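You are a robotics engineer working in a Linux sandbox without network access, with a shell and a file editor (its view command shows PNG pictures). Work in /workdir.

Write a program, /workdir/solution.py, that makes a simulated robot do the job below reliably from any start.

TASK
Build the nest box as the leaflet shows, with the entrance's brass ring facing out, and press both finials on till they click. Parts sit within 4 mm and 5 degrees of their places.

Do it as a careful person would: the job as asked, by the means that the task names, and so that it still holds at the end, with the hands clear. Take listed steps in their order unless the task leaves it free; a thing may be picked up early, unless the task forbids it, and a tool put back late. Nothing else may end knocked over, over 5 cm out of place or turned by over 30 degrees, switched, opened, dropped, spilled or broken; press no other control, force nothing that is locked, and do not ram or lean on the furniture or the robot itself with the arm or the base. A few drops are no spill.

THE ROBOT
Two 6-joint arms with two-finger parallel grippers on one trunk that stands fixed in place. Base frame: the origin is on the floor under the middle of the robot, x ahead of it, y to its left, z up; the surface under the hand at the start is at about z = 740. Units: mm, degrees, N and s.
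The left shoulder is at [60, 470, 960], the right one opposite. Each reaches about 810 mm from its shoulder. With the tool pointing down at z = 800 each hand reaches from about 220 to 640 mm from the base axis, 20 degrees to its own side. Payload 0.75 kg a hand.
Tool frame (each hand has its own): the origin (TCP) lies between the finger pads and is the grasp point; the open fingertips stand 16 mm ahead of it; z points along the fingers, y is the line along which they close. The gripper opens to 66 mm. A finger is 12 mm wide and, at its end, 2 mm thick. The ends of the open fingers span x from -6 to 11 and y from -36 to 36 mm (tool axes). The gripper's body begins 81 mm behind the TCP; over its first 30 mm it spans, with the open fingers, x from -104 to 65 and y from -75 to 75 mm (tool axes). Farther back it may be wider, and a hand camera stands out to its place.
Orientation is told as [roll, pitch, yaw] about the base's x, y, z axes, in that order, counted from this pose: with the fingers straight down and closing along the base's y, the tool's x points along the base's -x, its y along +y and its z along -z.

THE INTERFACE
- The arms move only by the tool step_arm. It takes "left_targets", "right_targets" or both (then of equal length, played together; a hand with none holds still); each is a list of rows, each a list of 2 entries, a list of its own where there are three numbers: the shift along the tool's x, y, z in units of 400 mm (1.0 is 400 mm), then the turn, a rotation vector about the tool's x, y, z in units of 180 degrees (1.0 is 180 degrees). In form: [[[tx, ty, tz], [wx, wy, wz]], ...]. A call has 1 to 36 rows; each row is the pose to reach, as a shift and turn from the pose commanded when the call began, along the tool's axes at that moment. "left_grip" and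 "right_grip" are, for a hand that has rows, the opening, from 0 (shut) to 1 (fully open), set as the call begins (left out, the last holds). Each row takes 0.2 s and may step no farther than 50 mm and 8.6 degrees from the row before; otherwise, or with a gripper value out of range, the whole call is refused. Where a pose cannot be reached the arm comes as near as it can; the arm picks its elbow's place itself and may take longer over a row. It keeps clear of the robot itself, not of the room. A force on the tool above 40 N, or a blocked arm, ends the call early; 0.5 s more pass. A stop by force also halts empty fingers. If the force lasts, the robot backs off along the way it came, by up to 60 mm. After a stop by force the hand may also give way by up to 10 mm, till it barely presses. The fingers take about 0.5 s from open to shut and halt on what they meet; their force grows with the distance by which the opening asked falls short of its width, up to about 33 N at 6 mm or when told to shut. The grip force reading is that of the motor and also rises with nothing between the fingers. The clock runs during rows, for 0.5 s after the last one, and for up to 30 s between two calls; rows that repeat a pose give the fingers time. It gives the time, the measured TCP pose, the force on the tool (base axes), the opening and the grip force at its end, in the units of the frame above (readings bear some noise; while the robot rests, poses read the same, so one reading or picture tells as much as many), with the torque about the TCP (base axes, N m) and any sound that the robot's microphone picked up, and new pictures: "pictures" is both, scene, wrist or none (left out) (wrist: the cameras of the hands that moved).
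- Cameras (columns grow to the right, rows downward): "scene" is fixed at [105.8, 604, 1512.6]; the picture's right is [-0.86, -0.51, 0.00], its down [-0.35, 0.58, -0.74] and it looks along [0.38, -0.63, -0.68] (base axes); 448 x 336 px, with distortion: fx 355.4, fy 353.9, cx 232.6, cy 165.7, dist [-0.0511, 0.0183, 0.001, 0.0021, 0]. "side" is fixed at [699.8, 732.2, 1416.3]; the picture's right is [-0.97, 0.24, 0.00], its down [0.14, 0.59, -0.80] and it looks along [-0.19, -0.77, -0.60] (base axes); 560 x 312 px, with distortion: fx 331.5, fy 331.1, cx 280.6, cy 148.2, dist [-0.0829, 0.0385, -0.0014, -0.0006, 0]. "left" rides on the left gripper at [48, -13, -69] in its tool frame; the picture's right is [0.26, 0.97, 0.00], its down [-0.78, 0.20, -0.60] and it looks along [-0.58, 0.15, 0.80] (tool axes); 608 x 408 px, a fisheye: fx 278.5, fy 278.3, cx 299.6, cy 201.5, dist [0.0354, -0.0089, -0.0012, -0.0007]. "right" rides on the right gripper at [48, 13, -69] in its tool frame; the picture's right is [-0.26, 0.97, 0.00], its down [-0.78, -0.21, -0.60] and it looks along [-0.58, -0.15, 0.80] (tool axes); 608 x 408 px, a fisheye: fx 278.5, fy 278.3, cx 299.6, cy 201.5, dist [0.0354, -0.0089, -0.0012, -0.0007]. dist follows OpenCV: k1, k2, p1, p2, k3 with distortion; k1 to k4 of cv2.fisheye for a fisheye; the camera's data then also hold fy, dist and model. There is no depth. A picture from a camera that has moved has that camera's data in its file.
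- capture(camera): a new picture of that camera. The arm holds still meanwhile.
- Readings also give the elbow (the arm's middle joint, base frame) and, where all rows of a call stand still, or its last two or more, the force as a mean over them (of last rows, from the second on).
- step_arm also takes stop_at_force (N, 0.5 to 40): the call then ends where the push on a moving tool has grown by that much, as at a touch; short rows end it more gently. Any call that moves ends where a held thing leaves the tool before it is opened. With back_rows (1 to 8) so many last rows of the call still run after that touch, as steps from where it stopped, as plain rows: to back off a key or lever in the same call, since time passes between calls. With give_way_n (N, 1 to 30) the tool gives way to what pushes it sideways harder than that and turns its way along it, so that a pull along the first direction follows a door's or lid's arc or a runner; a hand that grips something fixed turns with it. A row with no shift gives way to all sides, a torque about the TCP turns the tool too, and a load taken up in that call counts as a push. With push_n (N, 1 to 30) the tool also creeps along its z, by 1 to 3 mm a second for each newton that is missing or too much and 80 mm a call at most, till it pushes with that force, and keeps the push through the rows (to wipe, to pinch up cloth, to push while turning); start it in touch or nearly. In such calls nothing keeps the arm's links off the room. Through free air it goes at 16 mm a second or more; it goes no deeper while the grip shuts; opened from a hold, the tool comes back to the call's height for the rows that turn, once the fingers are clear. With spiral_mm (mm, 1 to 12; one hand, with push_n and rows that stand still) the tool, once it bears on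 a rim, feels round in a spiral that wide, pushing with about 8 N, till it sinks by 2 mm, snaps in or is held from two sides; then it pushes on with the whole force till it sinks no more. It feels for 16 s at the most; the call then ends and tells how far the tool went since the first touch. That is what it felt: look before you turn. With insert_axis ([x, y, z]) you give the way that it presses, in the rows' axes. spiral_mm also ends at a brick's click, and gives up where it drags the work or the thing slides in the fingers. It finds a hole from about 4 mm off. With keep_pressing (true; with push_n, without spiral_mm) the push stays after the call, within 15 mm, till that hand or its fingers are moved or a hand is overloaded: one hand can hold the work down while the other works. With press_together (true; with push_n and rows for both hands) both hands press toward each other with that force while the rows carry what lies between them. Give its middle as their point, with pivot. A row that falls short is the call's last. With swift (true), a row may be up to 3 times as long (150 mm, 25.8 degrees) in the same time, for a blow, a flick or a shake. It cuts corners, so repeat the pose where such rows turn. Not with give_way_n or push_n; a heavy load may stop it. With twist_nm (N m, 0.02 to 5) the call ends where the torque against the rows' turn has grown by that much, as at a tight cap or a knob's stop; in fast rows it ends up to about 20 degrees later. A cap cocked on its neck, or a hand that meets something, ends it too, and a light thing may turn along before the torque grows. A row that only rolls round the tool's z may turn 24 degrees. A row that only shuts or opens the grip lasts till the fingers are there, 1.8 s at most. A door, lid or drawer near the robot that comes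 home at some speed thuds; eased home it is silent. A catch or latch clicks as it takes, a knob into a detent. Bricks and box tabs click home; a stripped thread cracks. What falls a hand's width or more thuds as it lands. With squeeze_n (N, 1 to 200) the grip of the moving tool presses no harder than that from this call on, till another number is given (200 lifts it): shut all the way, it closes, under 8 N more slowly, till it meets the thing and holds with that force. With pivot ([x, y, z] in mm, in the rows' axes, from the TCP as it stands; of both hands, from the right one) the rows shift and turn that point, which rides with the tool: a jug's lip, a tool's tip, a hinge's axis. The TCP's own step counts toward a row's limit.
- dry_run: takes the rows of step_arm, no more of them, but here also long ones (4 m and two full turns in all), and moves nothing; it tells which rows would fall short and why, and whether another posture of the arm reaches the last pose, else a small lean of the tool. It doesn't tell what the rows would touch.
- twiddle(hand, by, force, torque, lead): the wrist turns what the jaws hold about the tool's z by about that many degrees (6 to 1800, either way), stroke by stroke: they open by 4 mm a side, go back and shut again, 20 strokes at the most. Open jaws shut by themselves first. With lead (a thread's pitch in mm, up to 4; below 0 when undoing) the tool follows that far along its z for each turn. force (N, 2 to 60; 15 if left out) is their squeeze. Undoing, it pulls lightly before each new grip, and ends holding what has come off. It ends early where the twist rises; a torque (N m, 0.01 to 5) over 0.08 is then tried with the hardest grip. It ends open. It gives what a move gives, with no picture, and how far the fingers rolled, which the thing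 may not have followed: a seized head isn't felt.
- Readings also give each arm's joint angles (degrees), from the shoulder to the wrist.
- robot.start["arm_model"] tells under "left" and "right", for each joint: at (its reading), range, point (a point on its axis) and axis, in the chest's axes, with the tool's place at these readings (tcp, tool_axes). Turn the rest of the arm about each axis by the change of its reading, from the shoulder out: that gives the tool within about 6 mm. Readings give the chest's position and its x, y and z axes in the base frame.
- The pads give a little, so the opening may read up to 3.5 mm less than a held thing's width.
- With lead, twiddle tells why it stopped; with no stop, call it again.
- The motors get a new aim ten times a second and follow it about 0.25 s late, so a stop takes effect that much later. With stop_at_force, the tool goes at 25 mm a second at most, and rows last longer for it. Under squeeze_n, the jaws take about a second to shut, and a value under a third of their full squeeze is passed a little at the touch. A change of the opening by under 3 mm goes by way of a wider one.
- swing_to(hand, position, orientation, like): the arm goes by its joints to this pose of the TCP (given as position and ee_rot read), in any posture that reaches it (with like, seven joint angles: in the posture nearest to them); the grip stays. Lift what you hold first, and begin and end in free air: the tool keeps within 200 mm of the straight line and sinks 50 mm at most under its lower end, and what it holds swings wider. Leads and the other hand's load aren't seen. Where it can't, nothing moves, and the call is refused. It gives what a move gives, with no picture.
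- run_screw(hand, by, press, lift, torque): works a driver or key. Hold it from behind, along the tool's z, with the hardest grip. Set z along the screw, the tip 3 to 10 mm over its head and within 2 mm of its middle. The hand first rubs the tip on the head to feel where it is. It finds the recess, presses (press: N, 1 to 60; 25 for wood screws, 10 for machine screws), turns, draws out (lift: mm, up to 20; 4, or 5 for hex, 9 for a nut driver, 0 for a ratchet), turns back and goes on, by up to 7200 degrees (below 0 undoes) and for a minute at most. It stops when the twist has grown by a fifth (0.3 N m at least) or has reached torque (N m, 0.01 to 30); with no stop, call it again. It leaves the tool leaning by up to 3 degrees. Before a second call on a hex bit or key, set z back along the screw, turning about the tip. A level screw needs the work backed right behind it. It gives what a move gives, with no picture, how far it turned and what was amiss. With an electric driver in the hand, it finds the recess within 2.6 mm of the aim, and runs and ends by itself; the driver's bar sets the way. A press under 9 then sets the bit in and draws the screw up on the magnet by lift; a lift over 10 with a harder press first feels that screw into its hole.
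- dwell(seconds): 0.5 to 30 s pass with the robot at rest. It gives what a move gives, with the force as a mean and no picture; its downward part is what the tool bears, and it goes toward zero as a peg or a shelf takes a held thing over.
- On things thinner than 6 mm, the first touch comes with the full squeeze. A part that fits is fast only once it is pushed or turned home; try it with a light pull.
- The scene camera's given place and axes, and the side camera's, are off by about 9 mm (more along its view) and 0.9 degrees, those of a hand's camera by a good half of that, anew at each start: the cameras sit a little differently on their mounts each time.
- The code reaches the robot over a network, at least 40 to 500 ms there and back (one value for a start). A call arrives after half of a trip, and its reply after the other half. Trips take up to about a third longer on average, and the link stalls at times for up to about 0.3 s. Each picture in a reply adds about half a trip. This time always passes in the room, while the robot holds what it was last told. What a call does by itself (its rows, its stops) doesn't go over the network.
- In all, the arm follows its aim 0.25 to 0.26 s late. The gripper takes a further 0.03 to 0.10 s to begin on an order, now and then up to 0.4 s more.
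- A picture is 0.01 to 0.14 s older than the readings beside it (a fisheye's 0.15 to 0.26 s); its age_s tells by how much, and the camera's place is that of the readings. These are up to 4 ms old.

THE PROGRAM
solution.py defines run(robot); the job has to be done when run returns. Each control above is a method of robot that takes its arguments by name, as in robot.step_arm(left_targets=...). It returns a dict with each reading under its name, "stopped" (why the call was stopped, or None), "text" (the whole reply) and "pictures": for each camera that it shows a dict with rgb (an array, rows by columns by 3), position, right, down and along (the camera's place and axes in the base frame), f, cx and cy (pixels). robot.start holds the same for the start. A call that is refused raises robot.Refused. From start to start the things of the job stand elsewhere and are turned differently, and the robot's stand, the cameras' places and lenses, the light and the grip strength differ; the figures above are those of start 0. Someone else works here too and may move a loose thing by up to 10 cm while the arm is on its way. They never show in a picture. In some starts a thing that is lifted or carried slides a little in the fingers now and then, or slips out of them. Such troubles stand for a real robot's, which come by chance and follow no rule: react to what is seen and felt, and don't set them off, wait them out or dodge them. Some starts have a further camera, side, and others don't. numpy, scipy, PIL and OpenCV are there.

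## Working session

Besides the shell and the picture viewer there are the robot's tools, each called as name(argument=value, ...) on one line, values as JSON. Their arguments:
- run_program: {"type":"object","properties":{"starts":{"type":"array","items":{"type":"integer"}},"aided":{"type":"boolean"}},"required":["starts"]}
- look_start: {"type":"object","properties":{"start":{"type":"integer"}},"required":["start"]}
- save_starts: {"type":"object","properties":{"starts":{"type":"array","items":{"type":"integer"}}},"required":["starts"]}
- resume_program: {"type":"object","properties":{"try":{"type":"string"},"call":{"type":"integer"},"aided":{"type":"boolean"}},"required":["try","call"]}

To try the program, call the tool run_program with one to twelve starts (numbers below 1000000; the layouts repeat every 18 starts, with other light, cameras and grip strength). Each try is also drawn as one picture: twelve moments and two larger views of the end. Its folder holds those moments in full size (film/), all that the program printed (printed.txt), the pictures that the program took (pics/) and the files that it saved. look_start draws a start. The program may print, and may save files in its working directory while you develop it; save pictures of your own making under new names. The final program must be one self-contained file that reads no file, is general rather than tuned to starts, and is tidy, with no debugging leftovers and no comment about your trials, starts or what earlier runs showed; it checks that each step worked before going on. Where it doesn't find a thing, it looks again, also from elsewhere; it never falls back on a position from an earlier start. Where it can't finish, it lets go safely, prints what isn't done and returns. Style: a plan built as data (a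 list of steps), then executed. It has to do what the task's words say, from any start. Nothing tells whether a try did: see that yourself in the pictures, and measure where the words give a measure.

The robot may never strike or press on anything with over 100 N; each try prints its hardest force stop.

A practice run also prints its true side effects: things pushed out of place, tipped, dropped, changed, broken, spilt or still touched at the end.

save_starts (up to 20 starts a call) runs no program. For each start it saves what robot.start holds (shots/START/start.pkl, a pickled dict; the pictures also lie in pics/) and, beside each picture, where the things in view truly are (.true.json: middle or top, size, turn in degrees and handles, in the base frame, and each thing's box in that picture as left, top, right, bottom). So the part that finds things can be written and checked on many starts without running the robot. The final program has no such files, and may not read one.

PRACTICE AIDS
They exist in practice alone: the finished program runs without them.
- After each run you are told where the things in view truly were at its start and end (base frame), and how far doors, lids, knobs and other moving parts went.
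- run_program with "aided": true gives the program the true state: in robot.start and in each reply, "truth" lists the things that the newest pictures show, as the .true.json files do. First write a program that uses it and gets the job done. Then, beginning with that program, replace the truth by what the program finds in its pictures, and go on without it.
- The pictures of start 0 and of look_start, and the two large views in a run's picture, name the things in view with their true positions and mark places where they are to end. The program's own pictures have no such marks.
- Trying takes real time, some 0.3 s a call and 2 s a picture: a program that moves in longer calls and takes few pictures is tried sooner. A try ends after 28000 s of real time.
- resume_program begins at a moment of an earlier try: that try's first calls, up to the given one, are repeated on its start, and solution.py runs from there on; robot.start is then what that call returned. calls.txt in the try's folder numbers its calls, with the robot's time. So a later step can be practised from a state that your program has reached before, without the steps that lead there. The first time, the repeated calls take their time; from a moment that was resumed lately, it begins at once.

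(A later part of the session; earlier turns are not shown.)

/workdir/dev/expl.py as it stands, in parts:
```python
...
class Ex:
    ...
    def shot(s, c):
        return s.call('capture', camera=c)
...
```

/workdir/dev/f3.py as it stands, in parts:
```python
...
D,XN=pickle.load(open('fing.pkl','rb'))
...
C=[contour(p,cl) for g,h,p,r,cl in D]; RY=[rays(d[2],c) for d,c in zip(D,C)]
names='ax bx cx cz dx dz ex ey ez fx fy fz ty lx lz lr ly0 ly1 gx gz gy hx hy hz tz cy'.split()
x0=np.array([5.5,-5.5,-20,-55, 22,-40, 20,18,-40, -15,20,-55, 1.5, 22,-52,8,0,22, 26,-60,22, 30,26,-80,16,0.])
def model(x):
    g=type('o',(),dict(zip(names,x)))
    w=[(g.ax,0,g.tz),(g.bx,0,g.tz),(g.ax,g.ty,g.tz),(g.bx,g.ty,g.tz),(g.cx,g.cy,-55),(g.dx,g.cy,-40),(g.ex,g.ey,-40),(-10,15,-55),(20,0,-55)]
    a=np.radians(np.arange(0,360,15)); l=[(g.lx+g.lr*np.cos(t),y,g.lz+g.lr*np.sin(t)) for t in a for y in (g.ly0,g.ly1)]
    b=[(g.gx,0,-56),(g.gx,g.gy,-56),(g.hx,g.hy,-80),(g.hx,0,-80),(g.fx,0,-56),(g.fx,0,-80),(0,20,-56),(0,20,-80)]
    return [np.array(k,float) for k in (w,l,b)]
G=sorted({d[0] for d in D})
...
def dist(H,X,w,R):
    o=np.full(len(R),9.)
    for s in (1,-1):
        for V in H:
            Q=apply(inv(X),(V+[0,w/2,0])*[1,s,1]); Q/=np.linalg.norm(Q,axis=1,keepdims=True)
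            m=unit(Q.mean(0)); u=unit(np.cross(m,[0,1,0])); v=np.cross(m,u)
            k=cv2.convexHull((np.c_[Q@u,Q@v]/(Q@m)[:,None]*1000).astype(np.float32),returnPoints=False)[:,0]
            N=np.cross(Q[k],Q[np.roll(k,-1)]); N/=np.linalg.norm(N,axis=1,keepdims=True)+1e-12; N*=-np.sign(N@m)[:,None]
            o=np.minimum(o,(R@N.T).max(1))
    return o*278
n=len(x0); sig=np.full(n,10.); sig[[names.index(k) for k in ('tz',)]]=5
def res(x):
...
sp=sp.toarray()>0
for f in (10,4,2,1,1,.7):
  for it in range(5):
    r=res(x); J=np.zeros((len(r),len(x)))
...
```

View /workdir/v/m.png

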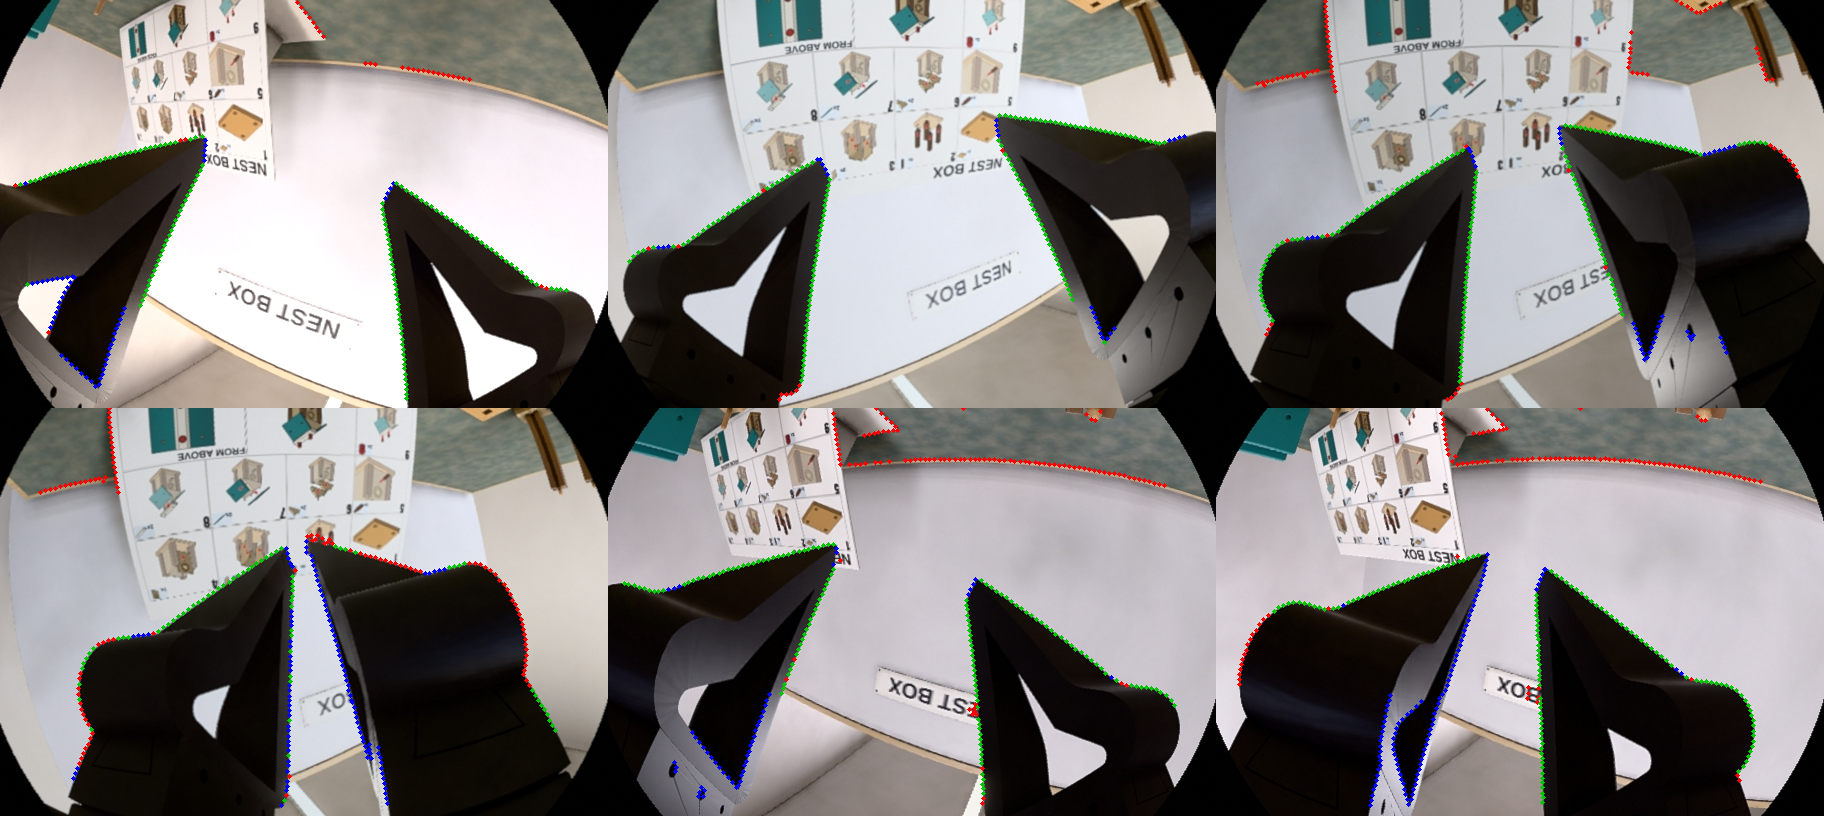

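```bash
cd /workdir/dev; python a4.py | grep -A1 '^+base' | cut -c1-250; python - <<'E'
s=open('f3.py').read()
s=s.replace("names='ax bx cx cz dx dz ex ey ez fx fy fz ty lx lz lr ly0 ly1 gx gz gy hx hy hz tz cy'.split()","names='ax bx cx ex ey ty lx lz lr ly1 gy hx hy tz cy t0 l2'.split()")
s=s.replace("x0=np.array([5.5,-5.5,-20,-55, 22,-40, 20,18,-40, -15,20,-55, 1.5, 22,-52,8,0,22, 26,-60,22, 30,26,-80,16,0.])","x0=np.array([8.5,-3.5,-23, 20,24, 2, 19,-51,9.5,26, 27, 26,26,16,5,0,9.5])")
a=s.index("    w=[(g.ax");b=s.index("    return [np.array(k")
s=s[:a]+"""    w=[(g.ax,g.t0,g.tz),(g.bx,g.t0,g.tz),(g.ax,g.ty,g.tz),(g.bx,g.ty,g.tz),(g.cx,g.cy,-55),(g.ex,g.cy,-40),(g.ex,g.ey,-40),(-10,15,-55),(15,g.cy,-55)]
    a=np.radians(np.arange(0,360,20)); l=[(g.lx+r*np.cos(t),y,g.lz+r*np.sin(t)) for t in a for y,r in ((g.cy,g.l2),(g.ly1,g.lr))]
    b=[(g.hx,8,-56),(g.hx,g.gy,-56),(g.hx,g.hy,-80),(g.hx,8,-80),(-15,8,-56),(-15,8,-80),(0,20,-56),(0,20,-80)]
"""+s[b:]
s=s.replace("n=len(x0);","""for i,d in enumerate(D):
    e=dist(model(x0),XN[d[1]],d[3][d[1]+'_gripper_width'],RY[i]); k=(e<45)&(C[i][:,1]>95); C[i]=C[i][k]; RY[i]=RY[i][k]
n=len(x0);""").replace("np.full(len(R),9.)","np.full(len(R),9.)").replace("sig[[names.index(k) for k in ('tz',)]]=5","sig[[names.index(k) for k in ('tz','t0','ty','ax','bx')]]=.5").replace("for f in (10,4,2,1,1,.7):","for f in (10,4,2,1,.7):").replace("range(5):","range(4):")
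open('f3.py','w').write(s)
E
time OMP_NUM_THREADS=1 python f3.py
```

```text
+base [-0.54  0.26  0.16  2.04  0.96 -1.59 -0.    0.13 -0.1   0.05 -0.01 -0.    1.82  0.02  3.79 -0.11  0.37  0.18  3.85  2.44 -1.02 -0.1  -0.43  0.02] rms [0.21 0.2  0.29 0.03 0.05 0.05]
[[ 1.    0.16  0.19 -0.14  0.    0.03  0.01]
--
+base [ 0.58  0.28 -0.81 -2.49  1.67 -1.11  0.    0.07  0.25  0.21 -0.1  -0.   -1.71 -1.37 -7.13  0.17 -0.04 -0.12  1.97  2.39 -0.85 -0.1   0.09  0.02] rms [0.57 0.31 0.66 0.11 0.11 0.1 ]
[[ 0.   -0.24 -0.06  0.31 -0.02 -0.01  0.06]
10 0.13 2.32
4 0.24 1.29
2 0.42 0.68
1 0.51 0.47
0.7 0.54 0.38
{'ax': 8.02, 'bx': -2.01, 'cx': -27.07, 'ex': 19.21, 'ey': 25.78, 'ty': 1.9, 'lx': 19.89, 'lz': -49.44, 'lr': 7.35, 'ly1': 26.14, 'gy': 28.37, 'hx': 20.58, 'hy': 17.82, 'tz': 15.51, 'cy': 7.08, 't0': 0.17, 'l2': 6.74}
left [-0.51  0.37 -0.87 -0.04 -0.04 -0.04] [3.64 3.04 3.15 0.16 0.22 0.22]
right [-1.    0.23 -1.89  0.   -0.   -0.04] [3.91 2.61 3.23 0.14 0.15 0.2 ]
{'1left': array([ 1.29, -0.37,  3.27, -0.03,  0.51, -0.38]), '1right': array([-1.69, -1.25, -7.  ,  0.17, -0.2 , -0.1 ])}
real	1m50.068s
user	1m44.586s
sys	0m0.564s
```

View /workdir/v/m.png

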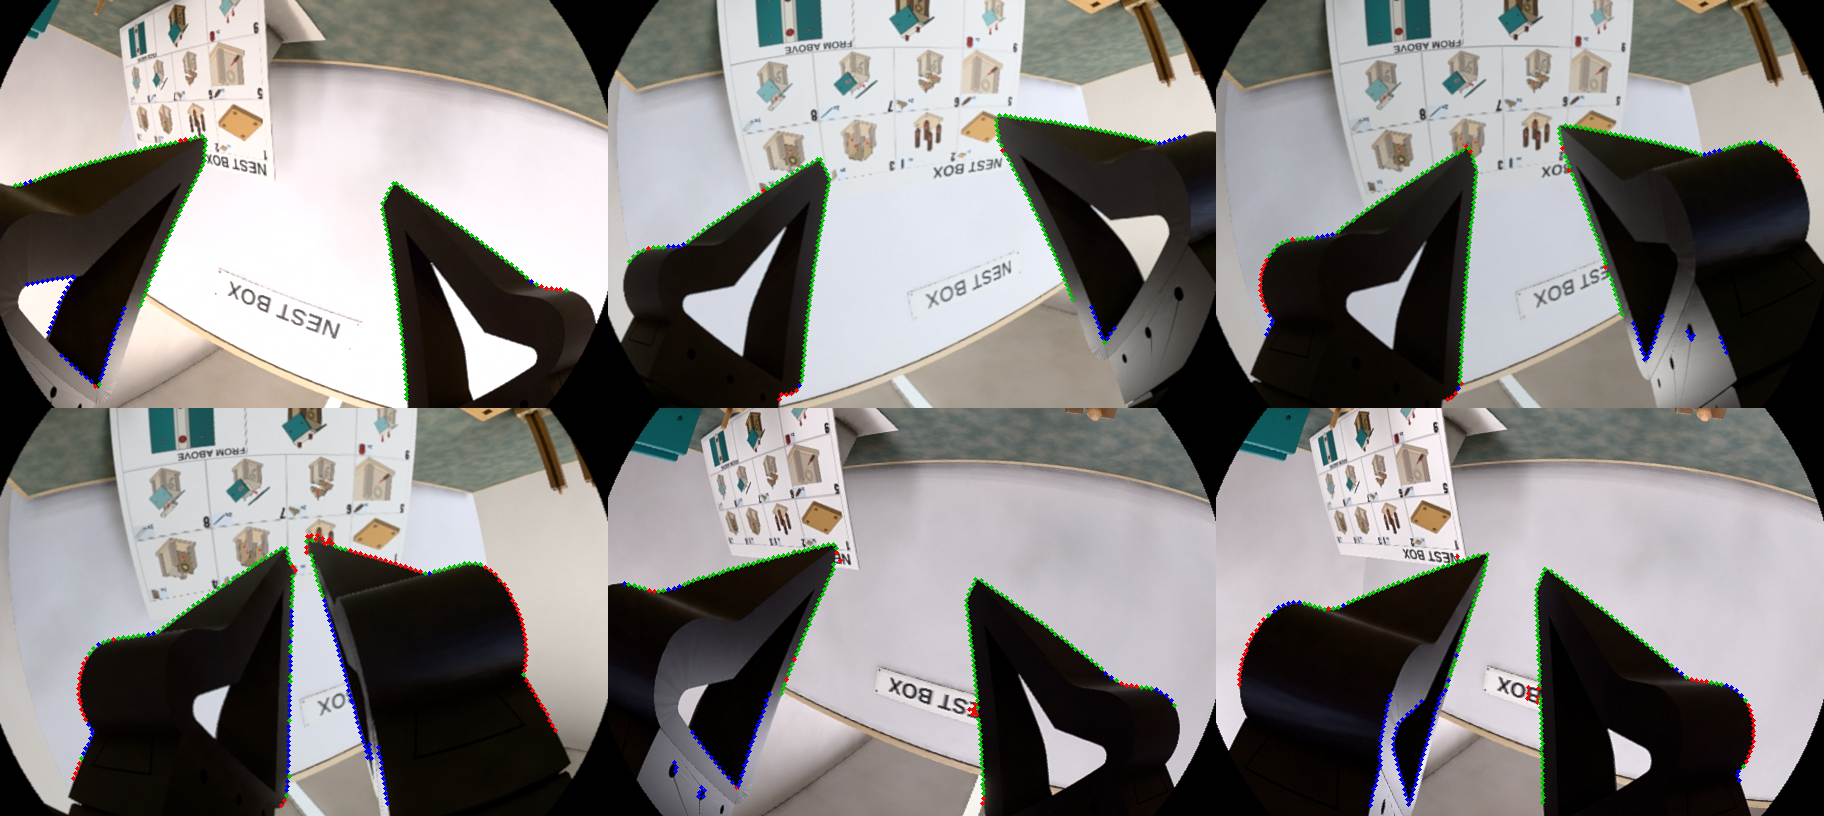

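```bash
cd /workdir/dev; python a5.py right 004_start3 60 | tail -34 | cut -c1-190; python -c "
import pickle
L=pickle.load(open('../runs/004_start3/log.pkl','rb'))
print(L[70][2]['text']); print([(i,l[0]) for i,l in enumerate(L) if l[0]!='step_arm'])"
```

```text
88 128.0 [0. 0. 0. 0. 0. 0.] [-0.33 -0.87  0.33  0.04  0.38 -0.06] [ 0.2 -4.2  5.5] [-10.5, -12.6, -2.7] [-0.29, 0.29, -0.08]
89 128.8 [-0.  0.  0. -0. -0.  0.] [-0.32 -0.83  0.25  0.04  0.42 -0.06] [ 0.3 -4.   5.6] [-10.6, -12.3, -2.3] [-0.29, 0.3, -0.07]
90 129.6 [0.09 0.28 0.24 0.17 0.14 0.15] [-0.21 -0.78  0.3   0.12 -0.12  0.02] [ 2.2 -1.8  9.4] [-0.1, -1.8, 4.8] [-0.23, 0.09, 0.02]
91 130.4 [0.18 0.55 0.49 0.33 0.27 0.3 ] [ 0.05 -0.53  0.55  0.15 -0.21  0.19] [ 1.9 -0.4  9.9] [0.4, -0.4, 4.9] [0.03, 0.04, 0.01]
92 131.2 [0.28 0.83 0.73 0.5  0.41 0.45] [ 0.15 -0.11  0.63  0.23  0.09  0.19] [ 2.3 -0.4  9.4] [-3.1, -6.6, 0.6] [0.34, -0.31, 0.06]
93 131.9 [0.37 1.1  0.97 0.67 0.55 0.6 ] [0.16 0.18 0.63 0.53 0.35 0.58] [ 2.9 -0.  10.6] [-1.0, -1.4, 4.0] [0.24, -0.34, 0.07]
94 132.7 [0.46 1.38 1.21 0.84 0.68 0.75] [0.35 0.45 0.94 0.59 0.37 0.87] [ 2.6  0.4 10.3] [1.8, 0.2, 4.1] [0.19, -0.19, 0.07]
95 133.5 [0.55 1.66 1.45 1.   0.82 0.89] [0.48 0.68 1.25 0.61 0.42 0.92] [ 2.7  0.4 10.3] [1.2, 0.2, 4.8] [0.15, -0.17, 0.04]
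96 134.3 [0.64 1.93 1.7  1.17 0.96 1.04] [0.58 0.91 1.63 1.04 0.55 1.08] [1.7 0.7 9.9] [1.2, 0.8, 6.0] [-0.15, 0.06, 0.0]
97 135.1 [0.74 2.21 1.94 1.34 1.1  1.19] [0.59 1.22 1.56 1.06 0.82 1.1 ] [ 3.3  0.6 11.3] [0.4, -0.5, 4.1] [0.26, -0.32, 0.04]
98 135.9 [0.83 2.49 2.18 1.5  1.23 1.34] [0.77 1.42 2.07 1.12 0.91 1.19] [ 2.4  0.2 10.3] [-1.2, -2.8, 3.4] [0.23, -0.31, 0.08]
99 136.7 [0.92 2.76 2.42 1.67 1.37 1.49] [0.79 1.47 2.49 1.64 0.93 1.22] [ 1.8  0.2 11.3] [1.1, 0.7, 4.8] [-0.07, -0.04, 0.02]
100 137.4 [0.92 2.76 2.42 1.67 1.37 1.49] [0.92 1.62 2.55 1.56 0.96 1.39] [0.9 0.5 9.7] [-2.3, -5.7, 3.2] [0.25, -0.17, 0.02]
101 138.2 [0.85 2.53 2.22 1.53 1.26 1.36] [0.89 1.68 2.42 1.64 1.31 1.34] [-1.2 -0.3  6.3] [-12.1, -14.2, -4.3] [0.37, -0.16, 0.01]
102 139.0 [0.77 2.3  2.02 1.39 1.14 1.24] [0.87 1.69 2.36 1.43 1.3  1.3 ] [-2.1 -1.   3.3] [-4.9, -6.4, 0.5] [-0.25, 0.31, -0.05]
103 139.8 [0.69 2.07 1.82 1.25 1.03 1.12] [0.89 1.7  2.32 1.06 1.11 1.35] [-2.4 -1.3  0.3] [-6.4, -7.3, -2.3] [-0.25, 0.3, -0.02]
104 140.6 [0.61 1.84 1.62 1.11 0.91 0.99] [0.82 1.77 1.65 1.06 1.2  1.26] [-2.   0.1  0.3] [-9.0, -10.3, -5.2] [0.11, -0.18, -0.01]
105 141.4 [0.54 1.61 1.41 0.97 0.8  0.87] [0.59 1.69 1.51 0.99 1.03 1.14] [-1.1 -0.6 -1.4] [-7.6, -8.7, -5.0] [0.21, -0.23, 0.0]
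106 142.3 [0.46 1.38 1.21 0.84 0.68 0.75] [0.58 1.71 1.4  0.54 0.91 1.12] [-1.1 -1.1 -4.2] [1.3, 3.1, -0.3] [-0.29, 0.36, -0.02]
107 143.1 [0.38 1.15 1.01 0.7  0.57 0.62] [0.57 1.74 1.06 0.58 0.9  1.08] [-1.8 -0.1 -5.9] [-6.1, -5.3, -5.7] [0.08, -0.06, -0.01]
108 144.0 [0.31 0.92 0.81 0.56 0.46 0.5 ] [0.46 1.7  1.05 0.61 0.44 0.46] [-1.7  0.4 -8.5] [6.5, 9.0, 0.8] [-0.37, 0.25, -0.04]
109 144.8 [0.23 0.69 0.61 0.42 0.34 0.37] [0.33 1.63 1.13 0.52 0.35 0.37] [ -2.2  -0.8 -11.6] [1.1, 2.3, -3.9] [-0.22, 0.3, -0.05]
110 145.6 [0.15 0.46 0.4  0.28 0.23 0.25] [0.28 1.66 0.75 0.36 0.42 0.37] [ -2.2  -0.5 -13.1] [0.8, 2.3, -4.5] [-0.24, 0.3, -0.06]
111 146.4 [0.08 0.23 0.2  0.14 0.11 0.12] [0.22 1.59 0.38 0.18 0.38 0.26] [ -1.8  -0.  -13.7] [3.3, 4.6, -4.5] [-0.19, 0.26, -0.02]
112 147.3 [-0. -0.  0.  0.  0. -0.] [ 0.07  1.61 -0.    0.05  0.47  0.15] [ -1.2  -0.2 -15. ] [2.0, 2.5, -6.5] [0.16, 0.0, -0.05]
113 148.1 [-0.08 -0.23 -0.2  -0.14 -0.11 -0.12] [ 0.06  1.1   0.04 -0.3   0.09  0.07] [ -1.2  -0.3 -13.7] [8.1, 9.9, -1.9] [-0.27, 0.34, -0.03]
114 148.9 [-0.15 -0.46 -0.4  -0.28 -0.23 -0.25] [-0.21  0.99 -0.05 -0.05  0.14 -0.21] [ -1.3  -1.4 -15.7] [1.4, 2.3, -7.8] [-0.02, 0.0, -0.02]
115 149.7 [-0.23 -0.69 -0.61 -0.42 -0.34 -0.37] [-0.2   0.74 -0.24 -0.57 -0.03 -0.2 ] [ -0.8  -1.5 -15.6] [6.0, 7.6, -3.0] [-0.28, 0.32, -0.01]
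116 150.5 [-0.3  -0.92 -0.81 -0.56 -0.46 -0.5 ] [-0.33  0.28 -0.44 -0.43 -0.31 -0.33] [ -0.8  -0.8 -13.4] [8.1, 12.5, -1.4] [-0.38, 0.22, -0.06]
117 154.0 [-0.3  -0.92 -0.81 -0.56 -0.46 -0.5 ] [-0.34  0.1  -0.34 -0.47 -0.44 -0.33] [ -0.7  -1.  -12.3] [8.5, 11.6, -1.3] [-0.33, 0.16, -0.03]
118 164.6 [-0.3  -0.92 -0.81 -0.56 -0.46 -0.5 ] [-0.35 -0.16 -0.37 -0.48 -0.55 -0.26] [-0.4 -0.8 -9.6] [5.6, 6.9, -0.7] [-0.15, 0.04, -0.04]
119 165.7 [-4.76  0.76  5.87 -2.14 -2.7   1.23] [-4.63 -0.16  6.15 -1.97 -2.9   1.2 ] [-1.6  0.8  6.5] [2.5, 3.7, 5.4] [-0.19, 0.19, 0.01]
120 166.9 [-4.76  0.76  5.87 -2.14 -2.7   1.23] [-4.64 -0.16  6.2  -1.97 -2.94  1.19] [-1.6  0.7  6.3] [-2.3, -2.1, 1.2] [0.11, -0.13, 0.06]
time: 98.1
left_position: [510.9, 198.3, 1002.7]
left_ee_rot: [18.6, -57.0, -50.9]
left_force: [-9.4, 9.7, 0.9]
left_mean force: [-9.83, 9.55, 1.39]
left_wrist_torque: [-0.17, -0.19, -0.26]
left_gripper_width: 66.0
left_finger_force: 0.1
left_joint angles: [32.1, 6.5, 0.0, 112.5, 128.5, -3.3, -138.8]
left_elbow: [139.8, 420.7, 1248.9]
right_position: [326.1, -291.5, 1050.6]
right_ee_rot: [-1.0, 2.2, -0.3]
right_force: [1.0, 0.7, 0.9]
right_mean force: [0.59, 0.31, 0.05]
right_wrist_torque: [-0.04, 0.0, 0.01]
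right_gripper_width: 66.0
right_finger_force: 0.1
right_joint angles: [33.6, -5.8, 0.0, 98.5, 0.4, 89.7, 33.9]
right_elbow: [85.5, -454.5, 1263.3]
left joints allow a turn about the tool's z of: [50.0, -330.0]
chest position: [-0.1, -0.1, 960.1]
chest axes: [[1.0, 0.0, 0.0], [0.0, 1.0, 0.0], [0.0, 0.0, 1.0]]
[(0, 'start'), (1, 'dry_run'), (2, 'swing_to'), (3, 'dry_run'), (4, 'swing_to'), (50, 'dwell'), (51, 'dwell'), (117, 'dwell'), (118, 'dwell')]
```

```bash
mkdir -p /workdir/src && cd /workdir/src && cat > a_head.py <<'E'
"""Builds the nest box. Lengths are in mm, angles in degrees, poses are 4 x 4 matrices."""
import itertools
import math

import cv2
import numpy as np
from scipy.spatial import ConvexHull, cKDTree

TABLE = 740.0
DOWN = np.diag([-1.0, 1.0, -1.0])
UP = np.array([0.0, 0.0, 1.0])


class Trouble(Exception):
    """A step did not work out."""


# ---------------------------------------------------------------- geometry

def norm(v):
    return np.linalg.norm(v, axis=-1)


def unit(v):
    v = np.asarray(v, float)
    return v / (norm(v)[..., None] + 1e-12)


def turn(vector):
    return cv2.Rodrigues(np.radians(np.asarray(vector, float)))[0]


def turn_of(R):
    return np.degrees(cv2.Rodrigues(np.ascontiguousarray(R[:3, :3]))[0].ravel())


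def rx(angle):
    c, s = math.cos(math.radians(angle)), math.sin(math.radians(angle))
    return np.array([[1, 0, 0], [0, c, -s], [0, s, c]])


def ry(angle):
    c, s = math.cos(math.radians(angle)), math.sin(math.radians(angle))
    return np.array([[c, 0, s], [0, 1, 0], [-s, 0, c]])


def rz(angle):
    c, s = math.cos(math.radians(angle)), math.sin(math.radians(angle))
    return np.array([[c, -s, 0], [s, c, 0], [0, 0, 1]])


def pose(place=(0, 0, 0), R=None):
    T = np.eye(4)
    T[:3, 3] = place
    if R is not None:
        T[:3, :3] = R
    return T


def inv(T):
    return pose(-T[:3, :3].T @ T[:3, 3], T[:3, :3].T)


def apply(T, points):
    return np.asarray(points, float) @ T[:3, :3].T + T[:3, 3]


def shifted(T, by):
    return pose(by) @ T


def nudge(twist):
    return pose(twist[:3], turn(twist[3:]))


def twist_of(T):
    return np.concatenate([T[:3, 3], turn_of(T)])


def adjoint(T):
    """Takes a small twist from the frame T to the frame that T is given in."""
    A = np.zeros((6, 6))
    A[:3, :3] = A[3:, 3:] = T[:3, :3]
    A[:3, 3:] = np.radians(np.cross(T[:3, 3], T[:3, :3].T).T)
    return A


def blend(A, B, part):
    return pose(A[:3, 3] + part * (B[:3, 3] - A[:3, 3]), A[:3, :3] @ turn(part * turn_of(inv(A) @ B)))


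def yaw_of(T):
    return math.degrees(math.atan2(T[1, 0], T[0, 0]))


def tilt_of(T):
    return math.degrees(math.acos(min(1.0, T[2, 2])))


def circle(centre, axis, radius, count):
    axis = unit(axis)
    u = unit(np.cross(axis, [1, 0, 0] if abs(axis[0]) < 0.9 else [0, 1, 0]))
    angle = np.arange(count)[:, None] * 2 * math.pi / count
    return np.asarray(centre, float) + radius * (np.cos(angle) * u + np.sin(angle) * np.cross(axis, u))


E
cat > b_shape.py <<'E'
# ---------------------------------------------------------------- shapes

class Shape:
    """Convex solids, which hide and collide, with the sharp edges and turned profiles that a camera sees."""

    def __init__(self):
        self.hulls, self.lines, self.turned = [], [], []

    def solid(self, corners):
        self.hulls.append(np.asarray(corners, float))
        return self

    def path(self, points, closed=True):
        points = np.asarray(points, float)
        self.lines += list(zip(points, np.roll(points, -1, 0)))[:None if closed else -1]
        return self

    def prism(self, outline, low, high, axes=(0, 1, 2), solid=True, edges=True, upright=None):
        ends = np.zeros((2, len(outline), 3))
        ends[:, :, list(axes[:2])] = outline
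        ends[:, :, axes[2]] = [[low], [high]]
        if solid:
            self.solid(np.vstack(ends))
        if edges:
            self.path(ends[0]).path(ends[1])
            self.lines += [(ends[0, i], ends[1, i]) for i in upright or range(len(outline))]
        return self

    def box(self, low, high, **how):
        outline = [(low[0], low[1]), (high[0], low[1]), (high[0], high[1]), (low[0], high[1])]
        return self.prism(outline, low[2], high[2], **how)

    def ring(self, centre, axis, radius, count=12):
        return self.path(circle(centre, axis, radius / math.cos(math.pi / count / 1.2), count))

    def lathe(self, origin, axis, profile, rims=()):
        origin, axis = np.asarray(origin, float), unit(axis)
        for (r0, h0), (r1, h1) in zip(profile, profile[1:]):
            if h1 != h0:
                self.turned.append((origin + axis * h0, origin + axis * h1, r0, r1))
                self.solid(np.vstack([circle(origin + axis * h, axis, r, 8) for r, h in ((r0, h0), (r1, h1))]))
        for i in rims:
            self.ring(origin + axis * profile[i][1], axis, profile[i][0])
        return self

    def finish(self, spacing=9.0):
        planes, skin = [], []
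        for corners in self.hulls:
            hull = ConvexHull(corners)
            planes.append(hull.equations[np.unique(hull.equations.round(4), axis=0, return_index=True)[1]])
            for i, j in zip(*np.nonzero(hull.neighbors > np.arange(len(hull.neighbors))[:, None])):
                if hull.equations[i, :3] @ hull.equations[hull.neighbors[i, j], :3] < 0.99:
                    a, b = corners[np.delete(hull.simplices[i], j)]
                    skin.append(np.linspace(a, b, 2 + int(norm(b - a) / spacing)))
        skin = np.vstack(skin)
        self.skin = skin[np.unique((skin / 3).round(), axis=0, return_index=True)[1]]
        self.planes = np.vstack(planes)
        self.first = np.cumsum([0] + [len(p) for p in planes])[:-1]
        self.corners = np.vstack(self.hulls)
        self.low, self.high = self.corners.min(0), self.corners.max(0)
        self.middle, self.radius = (self.low + self.high) / 2, norm(self.high - self.low) / 2
        self.lines = np.array(self.lines).reshape(-1, 2, 3)
        return self

    def edges(self, eye):
        """The sharp edges, and the outlines of the turned pieces as seen from eye."""
        lines = [self.lines]
        for a, b, r0, r1 in self.turned:
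            axis = unit(b - a)
            up = (eye - a) @ axis
            out = eye - a - up * axis
            cos = (r0 + (r1 - r0) / norm(b - a) * up) / (norm(out) + 1e-9)
            for sign in (-1, 1):
                n = unit(out) * cos + sign * np.cross(axis, unit(out)) * math.sqrt(max(0.0, 1 - cos * cos))
                lines.append([[a + r0 * n, b + r1 * n]] if abs(cos) < 0.98 else [[a, a]])
        return np.vstack(lines)

    def outline(self, eye, step):
        """Points on the edges, step radians apart, with their tangents and the number of their edge."""
        lines = self.edges(eye)
        span = lines[:, 1] - lines[:, 0]
        length = norm(span)
        count = np.maximum(1, np.round(length / (step * norm(lines.mean(1) - eye)))).astype(int) * (length > 0.1)
        edge = np.repeat(np.arange(len(lines)), count)
        part = (np.arange(len(edge)) - (np.cumsum(count) - count)[edge] + 0.5) / count[edge]
        return lines[edge, 0] + span[edge] * part[:, None], unit(span[edge]), edge

    def hides(self, eye, points, margin=-0.25):
        """Which of the points lie behind this shape."""
        ray = points - eye
        ray[np.abs(ray) < 1e-9] = 1e-9
        a, b = (self.low - 1 - abs(margin) - eye) / ray, (self.high + 1 + abs(margin) - eye) / ray
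        near = np.minimum(a, b).max(1).clip(0) < np.maximum(a, b).min(1).clip(None, 1)
        if near.any():
            rate = ray[near] @ self.planes[:, :3].T
            rate[np.abs(rate) < 1e-9] = 1e-9
            t = (margin - self.planes[:, :3] @ eye - self.planes[:, 3]) / rate
            enter = np.maximum.reduceat(np.where(rate < 0, t, 0.0), self.first, axis=1)
            leave = np.minimum.reduceat(np.where(rate > 0, t, 1.0), self.first, axis=1)
            near[near] = (enter.clip(0) < leave.clip(None, 1)).any(1)
        return near

    def gap(self, points, within=30.0):
        """About how far the nearest of the points lies outside this shape, up to within."""
        points = points[((points > self.low - within) & (points < self.high + within)).all(1)]
        if not len(points):
            return within
        heights = points @ self.planes[:, :3].T + self.planes[:, 3]
        return min(within, np.maximum.reduceat(heights, self.first, axis=1).min())


def cut_corners(half_x, low, high, cut):
    return [(cut - half_x, low), (half_x - cut, low), (half_x, low + cut), (half_x, high - cut),
            (half_x - cut, high), (cut - half_x, high), (-half_x, high - cut), (-half_x, low + cut)]


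PITCH = 56.0
CORNERS = [(PITCH, PITCH), (-PITCH, PITCH), (-PITCH, -PITCH), (PITCH, -PITCH)]


def floor_shape():
    shape = Shape().prism(cut_corners(80, -80, 80, 4), 0, 18)
    for x, y in CORNERS:
        shape.path([(x + u, y + v, 18) for u, v in ((8, 8), (8, -8), (-8, -8), (-8, 8))])
    return shape


def post_shape():
    """The origin is at the shoulder; the grooves face +x and +y."""
    w, d = 4.3, 8.0
    outline = [(-14, -14), (14, -14), (14, -w), (d, -w), (d, w), (14, w),
               (14, 14), (w, 14), (w, d), (-w, d), (-w, 14), (-14, 14)]
    shape = Shape().prism(outline, 0, 140, solid=False, upright=[0, 1, 2, 5, 6, 7, 10, 11])
    for high in ((d, d), (14, -w), (-w, 14)):
        shape.box((-14, -14, 0), (*high, 140), edges=False)
    shape.box((w, w, 0), (14, 14, 140), edges=False).box((-7.7, -7.7, -16), (7.7, 7.7, 0))
    return shape.lathe((0, 0, 140), UP, [(3.9, 0), (3.9, 9.5), (2.2, 12)], rims=[0])


def wall_shape(entrance):
    """The brass ring is on the -y face."""
    shape = Shape().prism(cut_corners(47.5, 0, 139, 1.5), -4, 4, axes=(0, 2, 1), upright=[1, 2, 3, 4, 5, 6, 7, 0])
    if entrance:
        shape.ring((0, -4.3, 102), (0, 1, 0), 25.3, 24)
        for y in (-4, 4):
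            shape.ring((0, y, 102), (0, 1, 0), 13.5, 16).ring((0, y, 60), (0, 1, 0), 3.9)
    return shape


def gable_shape():
    shape = Shape().prism([(-70, 0), (70, 0), (70, 16), (15, 71), (-15, 71), (-70, 16)], -12, 12, axes=(0, 2, 1))
    shape.lathe((0, 0, 71), UP, [(3.85, 0), (3.85, 29), (2.6, 32)], rims=[0])
    for side in (1, -1):
        shape.lathe((side * 53.9, 0, 32.1), (side, 0, 1), [(3.8, 0), (3.8, 12), (2, 15)], rims=[0])
    return shape


ROOF_HOLE = 50.0


def roof_shape():
    shape = Shape().box((-88, -5, 0), (88, 5, 110))
    for x, y in itertools.product((-PITCH, PITCH), (-5, 5)):
        shape.ring((x, y, ROOF_HOLE), (0, 1, 0), 4)
    return shape


def ridge_shape():
    outline = [(-13.5, 0), (13.5, 0), (23, 9.2), (23, 12.8), (14, 22), (-14, 22), (-23, 12.8), (-23, 9.2)]
    shape = Shape().prism(outline, -88, 88, axes=(1, 2, 0))
    return shape.ring((-PITCH, 0, 22), UP, 3.9).ring((PITCH, 0, 22), UP, 3.9)


def finger_shape(side):
    """A finger whose tip lies at y = 0."""
    def mirrored(points):
        return np.array(points, float) * [1, side, 1]
    tip = [(8, 0.2, 15.5), (-2, 0.2, 15.5), (8, 1.9, 15.5), (-2, 1.9, 15.5)]
    shape = Shape().solid(mirrored(tip + [(-27.1, 7.1, -55), (19.2, 6, -40), (19.2, 25.8, -40), (-24, 20, -55),
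                                          (15, 7, -55), (15, 27, -55)]))
    shape.solid(mirrored(np.vstack([circle((19.9, y, -49.4), (0, 1, 0), 8, 8) for y in (6, 27)])))
    shape.solid(mirrored(list(itertools.product((-20, 22), (8, 30), (-82, -55)))))
    return shape.path(mirrored([(-19.6, 5.0, -34), tip[1], tip[0]]), False).path(
        mirrored([tip[2], (16.7, 20.4, -27.5)]), False)


def palm_shape():
    shape = Shape().box((-32, -62, -135), (32, 62, -81), edges=False)
    shape.box((-104, -30, -140), (-30, 30, -81), edges=False).box((30, -32, -105), (65, 32, -72), edges=False)
    return shape.box((-35, -35, -235), (35, 35, -135), edges=False)


SHAPES = {name: shape.finish() for name, shape in {
    'floor': floor_shape(), 'post': post_shape(), 'wall': wall_shape(False), 'entrance': wall_shape(True),
    'gable': gable_shape(), 'roof': roof_shape(), 'ridge': ridge_shape(),
    'finial': Shape().lathe((0, 0, 0), UP, [(10.6, 0), (10.6, 11.5), (6, 13.7), (11.7, 20.7), (9.9, 27.9), (0.5, 33)],
                            rims=[0, 1, 3, 4]),
    'perch': Shape().lathe((0, 0, 0), (-1, 0, 0), [(2.4, -16), (3.6, -14), (3.6, 0), (6.6, 0), (6.6, 30), (4.5, 34)],
                           rims=[0, 3, 5]),
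    'post rack': Shape().box((-125, -25, 0), (125, 25, 20)),
    'wall rack': Shape().box((-55, -96, 0), (55, 96, 28)),
    'roof rack': Shape().box((-60, -47, 0), (60, 47, 28)),
    'finger+': finger_shape(1), 'finger-': finger_shape(-1), 'palm': palm_shape(),
    'link': Shape().box((-28, -28, -20), (28, 28, 310), edges=False),
}.items()}


E
cat > c_kin.py <<'E'
# ---------------------------------------------------------------- the arms' geometry

UPPER, BEND, FORE, HAND = math.hypot(300, 60), math.degrees(math.atan2(60, 300)), 300.0, 199.8
LOWEST = np.array([-170.0, -95.0, 8.0, -165.0, 16.0, -168.0])
HIGHEST = np.array([170.0, 67.0, 170.0, 165.0, 121.0, 168.0])
LEVER = np.array([9.0, 9.0, 7.0, 3.0, 3.5, 1.5])
ARM_DOUBT = np.array([3, 3, 2, 0.3, 0.3, 0.3] + [1.5, 1.2, 1.2, 2, 2, 2] + [0.25] * 3 + [4, 4, 4, 0.3, 0.3, 0.3]
                     + [0.45, 0.45, 0.45, 0.1, 0.1, 0.1])
BASE, ZERO, SAG, MOUNT, WOBBLE = slice(0, 6), slice(6, 12), slice(12, 15), slice(15, 21), slice(21, 27)


class Arm:
    """Joint angles are those of the motors; error holds what parts the true hand and its camera from them."""

    def __init__(self, name, start, first):
        self.name, self.side = name, -1.0 if name == 'left' else 1.0
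        self.shoulder = np.array([60.0, -470.0 * self.side, 960.0])
        self.slot = slice(first, first + len(ARM_DOUBT))
        self.error = np.zeros(len(ARM_DOUBT))
        self.lens = inv(self.read_pose(start)) @ camera_pose(start['pictures'][name])
        self.read(start)
        self.held = None

    def read_pose(self, reply):
        roll, pitch, yaw = reply[self.name + '_ee_rot']
        return pose(reply[self.name + '_position'], rz(yaw) @ ry(pitch) @ rx(roll) @ DOWN)

    def read(self, reply):
        read = np.array(reply[self.name + '_joint angles'])[[0, 1, 3, 4, 5, 6]]
        q = self.solve_plain(self.read_pose(reply))
        self.q = q if q is not None and np.abs(q - read).max() < 1.5 else read
        self.width = reply[self.name + '_gripper_width']
        self.force = np.array(reply.get(self.name + '_mean force', reply[self.name + '_force']))

    def chain(self, q):
        """The joints' places and axes, and the tool's pose, for a flawless arm."""
        A = rz(self.side * q[0])
        elbow = self.shoulder + A @ ry(q[1] + BEND)[:, 2] * UPPER
        B = A @ ry(q[1] + q[2])
        wrist = elbow + B[:, 2] * FORE
        C = B @ rz(self.side * q[3]) @ ry(q[4])
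        places = np.array([self.shoulder, self.shoulder, elbow, wrist, wrist, wrist])
        axes = np.array([self.side * UP, A[:, 1], A[:, 1], self.side * B[:, 2], C[:, 1], self.side * C[:, 2]])
        return places, axes, pose(wrist + C[:, 2] * HAND, C @ rz(self.side * q[5]))

    def solve_plain(self, T):
        w = T[:3, 3] - HAND * T[:3, 2] - self.shoulder
        d = math.sqrt(w @ w)
        if not 50 < d < UPPER + FORE - 0.5:
            return None
        heading = math.degrees(math.atan2(w[1], w[0]))
        lean = math.degrees(math.atan2(math.hypot(w[0], w[1]), w[2]))
        upper = lean - math.degrees(math.acos((UPPER ** 2 + d * d - FORE ** 2) / (2 * UPPER * d))) - BEND
        fore = lean + math.degrees(math.acos((FORE ** 2 + d * d - UPPER ** 2) / (2 * FORE * d)))
        M = (rz(heading) @ ry(fore)).T @ T[:3, :3]
        return np.array([self.side * heading, upper, fore - upper,
                         self.side * math.degrees(math.atan2(M[1, 2], M[0, 2])),
                         math.degrees(math.acos(max(-1.0, min(1.0, M[2, 2])))),
                         self.side * math.degrees(math.atan2(M[2, 1], -M[2, 0]))])

    @staticmethod
    def loads(q):
        """How much the arm's weight bends each of three joints."""
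        upper, fore, hand = np.sin(np.radians([q[1] + BEND, q[1] + q[2], q[1] + q[2] + q[4]]))
        L = np.zeros((6, 3))
        L[1, 0], L[2, 1], L[4, 2] = 0.8 * upper + 0.5 * fore + 0.1 * hand, fore + 0.2 * hand, hand
        return L

    def offsets(self, q):
        return self.error[ZERO] + self.loads(q) @ self.error[SAG]

    def stand(self):
        return pose(self.shoulder) @ nudge(self.error[BASE]) @ pose(-self.shoulder)

    def tool(self, q=None):
        q = self.q if q is None else q
        return self.stand() @ self.chain(q + self.offsets(q))[2] @ nudge(self.error[WOBBLE])

    def mount(self):
        return self.lens @ nudge(self.error[MOUNT])

    def camera(self, q=None):
        return self.tool(q) @ self.mount()

    def solve(self, T, spare=0.0):
        """The motor angles that truly bring the tool to T, or None."""
        q = self.solve_plain(inv(self.stand()) @ T @ inv(nudge(self.error[WOBBLE])))
        if q is None:
            return None
        q = q - self.offsets(q)
        return q if (q >= LOWEST + spare).all() and (q <= HIGHEST - spare).all() else None

    def rates(self, q, about):
        """How a degree of each joint shifts the point about and turns the tool, in the base's axes."""
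        places, axes, _ = self.chain(q + self.offsets(q))
        return np.vstack([np.radians(np.cross(axes, about - places)).T, axes.T])

    def sway(self, size):
        """How the tool's twist in the base frame follows from the state."""
        J = np.zeros((6, size))
        own = J[:, self.slot]
        own[:, BASE], own[:, ZERO] = adjoint(pose(self.shoulder)), self.rates(self.q, np.zeros(3))
        own[:, SAG], own[:, WOBBLE] = own[:, ZERO] @ self.loads(self.q), adjoint(self.tool())
        return J

    def hand(self, T, width):
        return [(SHAPES['finger+'], T @ pose((0, width / 2, 0))), (SHAPES['finger-'], T @ pose((0, -width / 2, 0))),
                (SHAPES['palm'], T)]

    def links(self, q):
        places, axes, _ = self.chain(q + self.offsets(q))
        along = unit(np.diff(places[1:4], axis=0))
        return [(SHAPES['link'], pose(p, np.array([np.cross(axes[1], z), axes[1], z]).T))
                for p, z in zip(places[1:3], along)]


def aim(place, heading, tilt=0.0, roll=0.0):
    """A tool pose whose fingers lean from straight down toward heading; roll 180 puts the camera on top."""
    return pose(place, rz(heading) @ ry(-tilt) @ DOWN @ rz(roll))


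E
cat > d_world.py <<'E'
# ---------------------------------------------------------------- pictures

def camera_pose(picture):
    u, _, vt = np.linalg.svd(np.array([picture['right'], picture['down'], picture['along']], float).T)
    return pose(picture['position'], u @ vt)


class Shot:
    """A picture from a hand's fisheye camera."""

    def __init__(self, picture):
        self.rgb, self.k = picture['rgb'], picture['dist']
        self.focal = np.array([picture['f'], picture['fy']])
        self.centre = np.array([picture['cx'], picture['cy']])
        self.size = np.array(self.rgb.shape[1::-1])
        self.image = cv2.GaussianBlur(self.rgb.astype(np.float32), (0, 0), 0.6)
        self.image = 16 * np.sqrt(self.image + 20)
        self.blurred = {}

    def project(self, points):
        k = self.k
        r = np.hypot(points[..., 0], points[..., 1]) + 1e-9
        t = np.arctan2(r, points[..., 2])
        s = np.minimum(t * t, 2.0)
        scale = t * (1 + s * (k[0] + s * (k[1] + s * (k[2] + s * k[3])))) / r
        return points[..., :2] * scale[..., None] * self.focal + self.centre

    def rays(self, pixels):
        k = self.k
        flat = (np.asarray(pixels, float) - self.centre) / self.focal
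        t = d = norm(flat) + 1e-9
        for _ in range(6):
            s = t * t
            t = d / (1 + s * (k[0] + s * (k[1] + s * (k[2] + s * k[3]))))
        return np.concatenate([flat * (np.sin(t) / d)[..., None], np.cos(t)[..., None]], -1)

    def inside(self, pixels):
        return ((pixels > 4) & (pixels < self.size - 5)).all(-1) & (norm(pixels - self.centre) < 292)

    @staticmethod
    def sample(image, pixels):
        return cv2.remap(image, pixels.astype(np.float32), None, cv2.INTER_LINEAR)

    def grain(self, blur):
        """The edges' directions as doubled angles, as long as the edge is clear."""
        if not self.blurred:
            gx, gy = cv2.Sobel(self.image, -1, 1, 0) / 8, cv2.Sobel(self.image, -1, 0, 1) / 8
            power = (gx * gx + gy * gy).sum(2) + 50
            self.blurred[0] = np.dstack([(gx * gx - gy * gy).sum(2) / power, 2 * (gx * gy).sum(2) / power])
        if blur not in self.blurred:
            self.blurred[blur] = cv2.GaussianBlur(self.blurred[0], (0, 0), blur)
        return self.blurred[blur]

    def crossings(self, pixels, normals, reach):
        """The offsets and strengths of the three clearest edges across each pixel."""
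        steps = np.arange(-reach - 1, reach + 1.01, 0.5)
        line = pixels[:, None] + normals[:, None] * steps[:, None]
        along = (normals[:, ::-1] * [1.3, -1.3])[:, None]
        profile = sum(self.sample(self.image, line + k * along) for k in (-1, 0, 1)) / 3
        slope = norm(profile[:, 2:] - profile[:, :-2])
        a, b, c = slope[:, :-2], slope[:, 1:-1], slope[:, 2:]
        strength = np.where((b > a) & (b >= c) & (b > 3), b, 0)
        offset = steps[2:-2] + 0.25 * (a - c) / np.minimum(a - 2 * b + c, -1e-6)
        best = np.argsort(-strength, 1)[:, :3]
        return np.take_along_axis(offset, best, 1), np.take_along_axis(strength, best, 1)


class Trace:
    """The visible edge points of one shape in one picture, and how they move with its twist in the camera's frame."""

    def __init__(self, shot, shape, T, screens, step):
        points, tangents, self.edge = shape.outline(inv(T)[:3, 3], step)
        points, tangents = apply(T, points), tangents @ T[:3, :3].T
        self.pixels = shot.project(points)
        along = shot.project(points + 0.1 * tangents) - self.pixels
        keep = shot.inside(self.pixels) & (norm(along) * norm(points) > 0.02 * shot.focal[0]) & (norm(points) > 15)
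        for screen, back, margin in screens:
            if keep.any():
                keep[keep] = ~screen.hides(back[:3, 3], apply(back, points[keep]), margin)
        self.points, self.pixels, self.edge = points[keep], self.pixels[keep], self.edge[keep]
        self.normals = unit(along[keep, ::-1] * [-1, 1])
        flow = np.stack([shot.project(self.points + d) - self.pixels for d in 0.01 * np.eye(3)], -1) / 0.01
        self.flow = np.concatenate([flow, np.radians(np.cross(self.points[:, None], flow))], -1)
        self.rate = np.einsum('ni,nij->nj', self.normals, self.flow)
        self.weight = 1 / (1 + np.bincount(self.edge)[self.edge] / 5.0) if keep.any() else np.zeros(0)

    def __len__(self):
        return len(self.edge)

    def spread(self, doubt):
        """By how many pixels the edges may be off, given the twist's covariance."""
        return math.sqrt(max(0.0, np.percentile(((self.rate @ doubt) * self.rate).sum(1), 85)))

    def match(self, moved, width):
        miss = self.offsets - moved[:, None]
        trust = self.strengths ** 2 / (self.strengths ** 2 + 50) / (1 + (miss / width) ** 2) ** 2
        rows, best = np.arange(len(miss)), trust.argmax(1)
        return self.offsets[rows, best], trust[rows, best] * self.weight


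def root(covariance):
    values, vectors = np.linalg.eigh(covariance)
    return vectors * np.sqrt(values.clip(0))


def sweep(shot, traces, doubt, spread):
    """Searches the twist, drawn from the covariance doubt, that lays the traces on the picture's edges."""
    pick = slice(None, None, 1 + sum(map(len, traces)) // 350)
    pixels, normals, flow = (np.concatenate([getattr(t, key) for t in traces])[pick]
                             for key in ('pixels', 'normals', 'flow'))
    doubled = np.stack([normals[:, 0] ** 2 - normals[:, 1] ** 2, 2 * normals[:, 0] * normals[:, 1]], -1)
    scale = root(doubt)
    flow = (flow.reshape(-1, 6) @ scale).T.astype(np.float32)
    random = np.random.default_rng(0)
    best, size = np.zeros((1, 6)), 1.3
    while True:
        blur = 4 if size * spread > 8 else 2 if size * spread > 2.5 else 1
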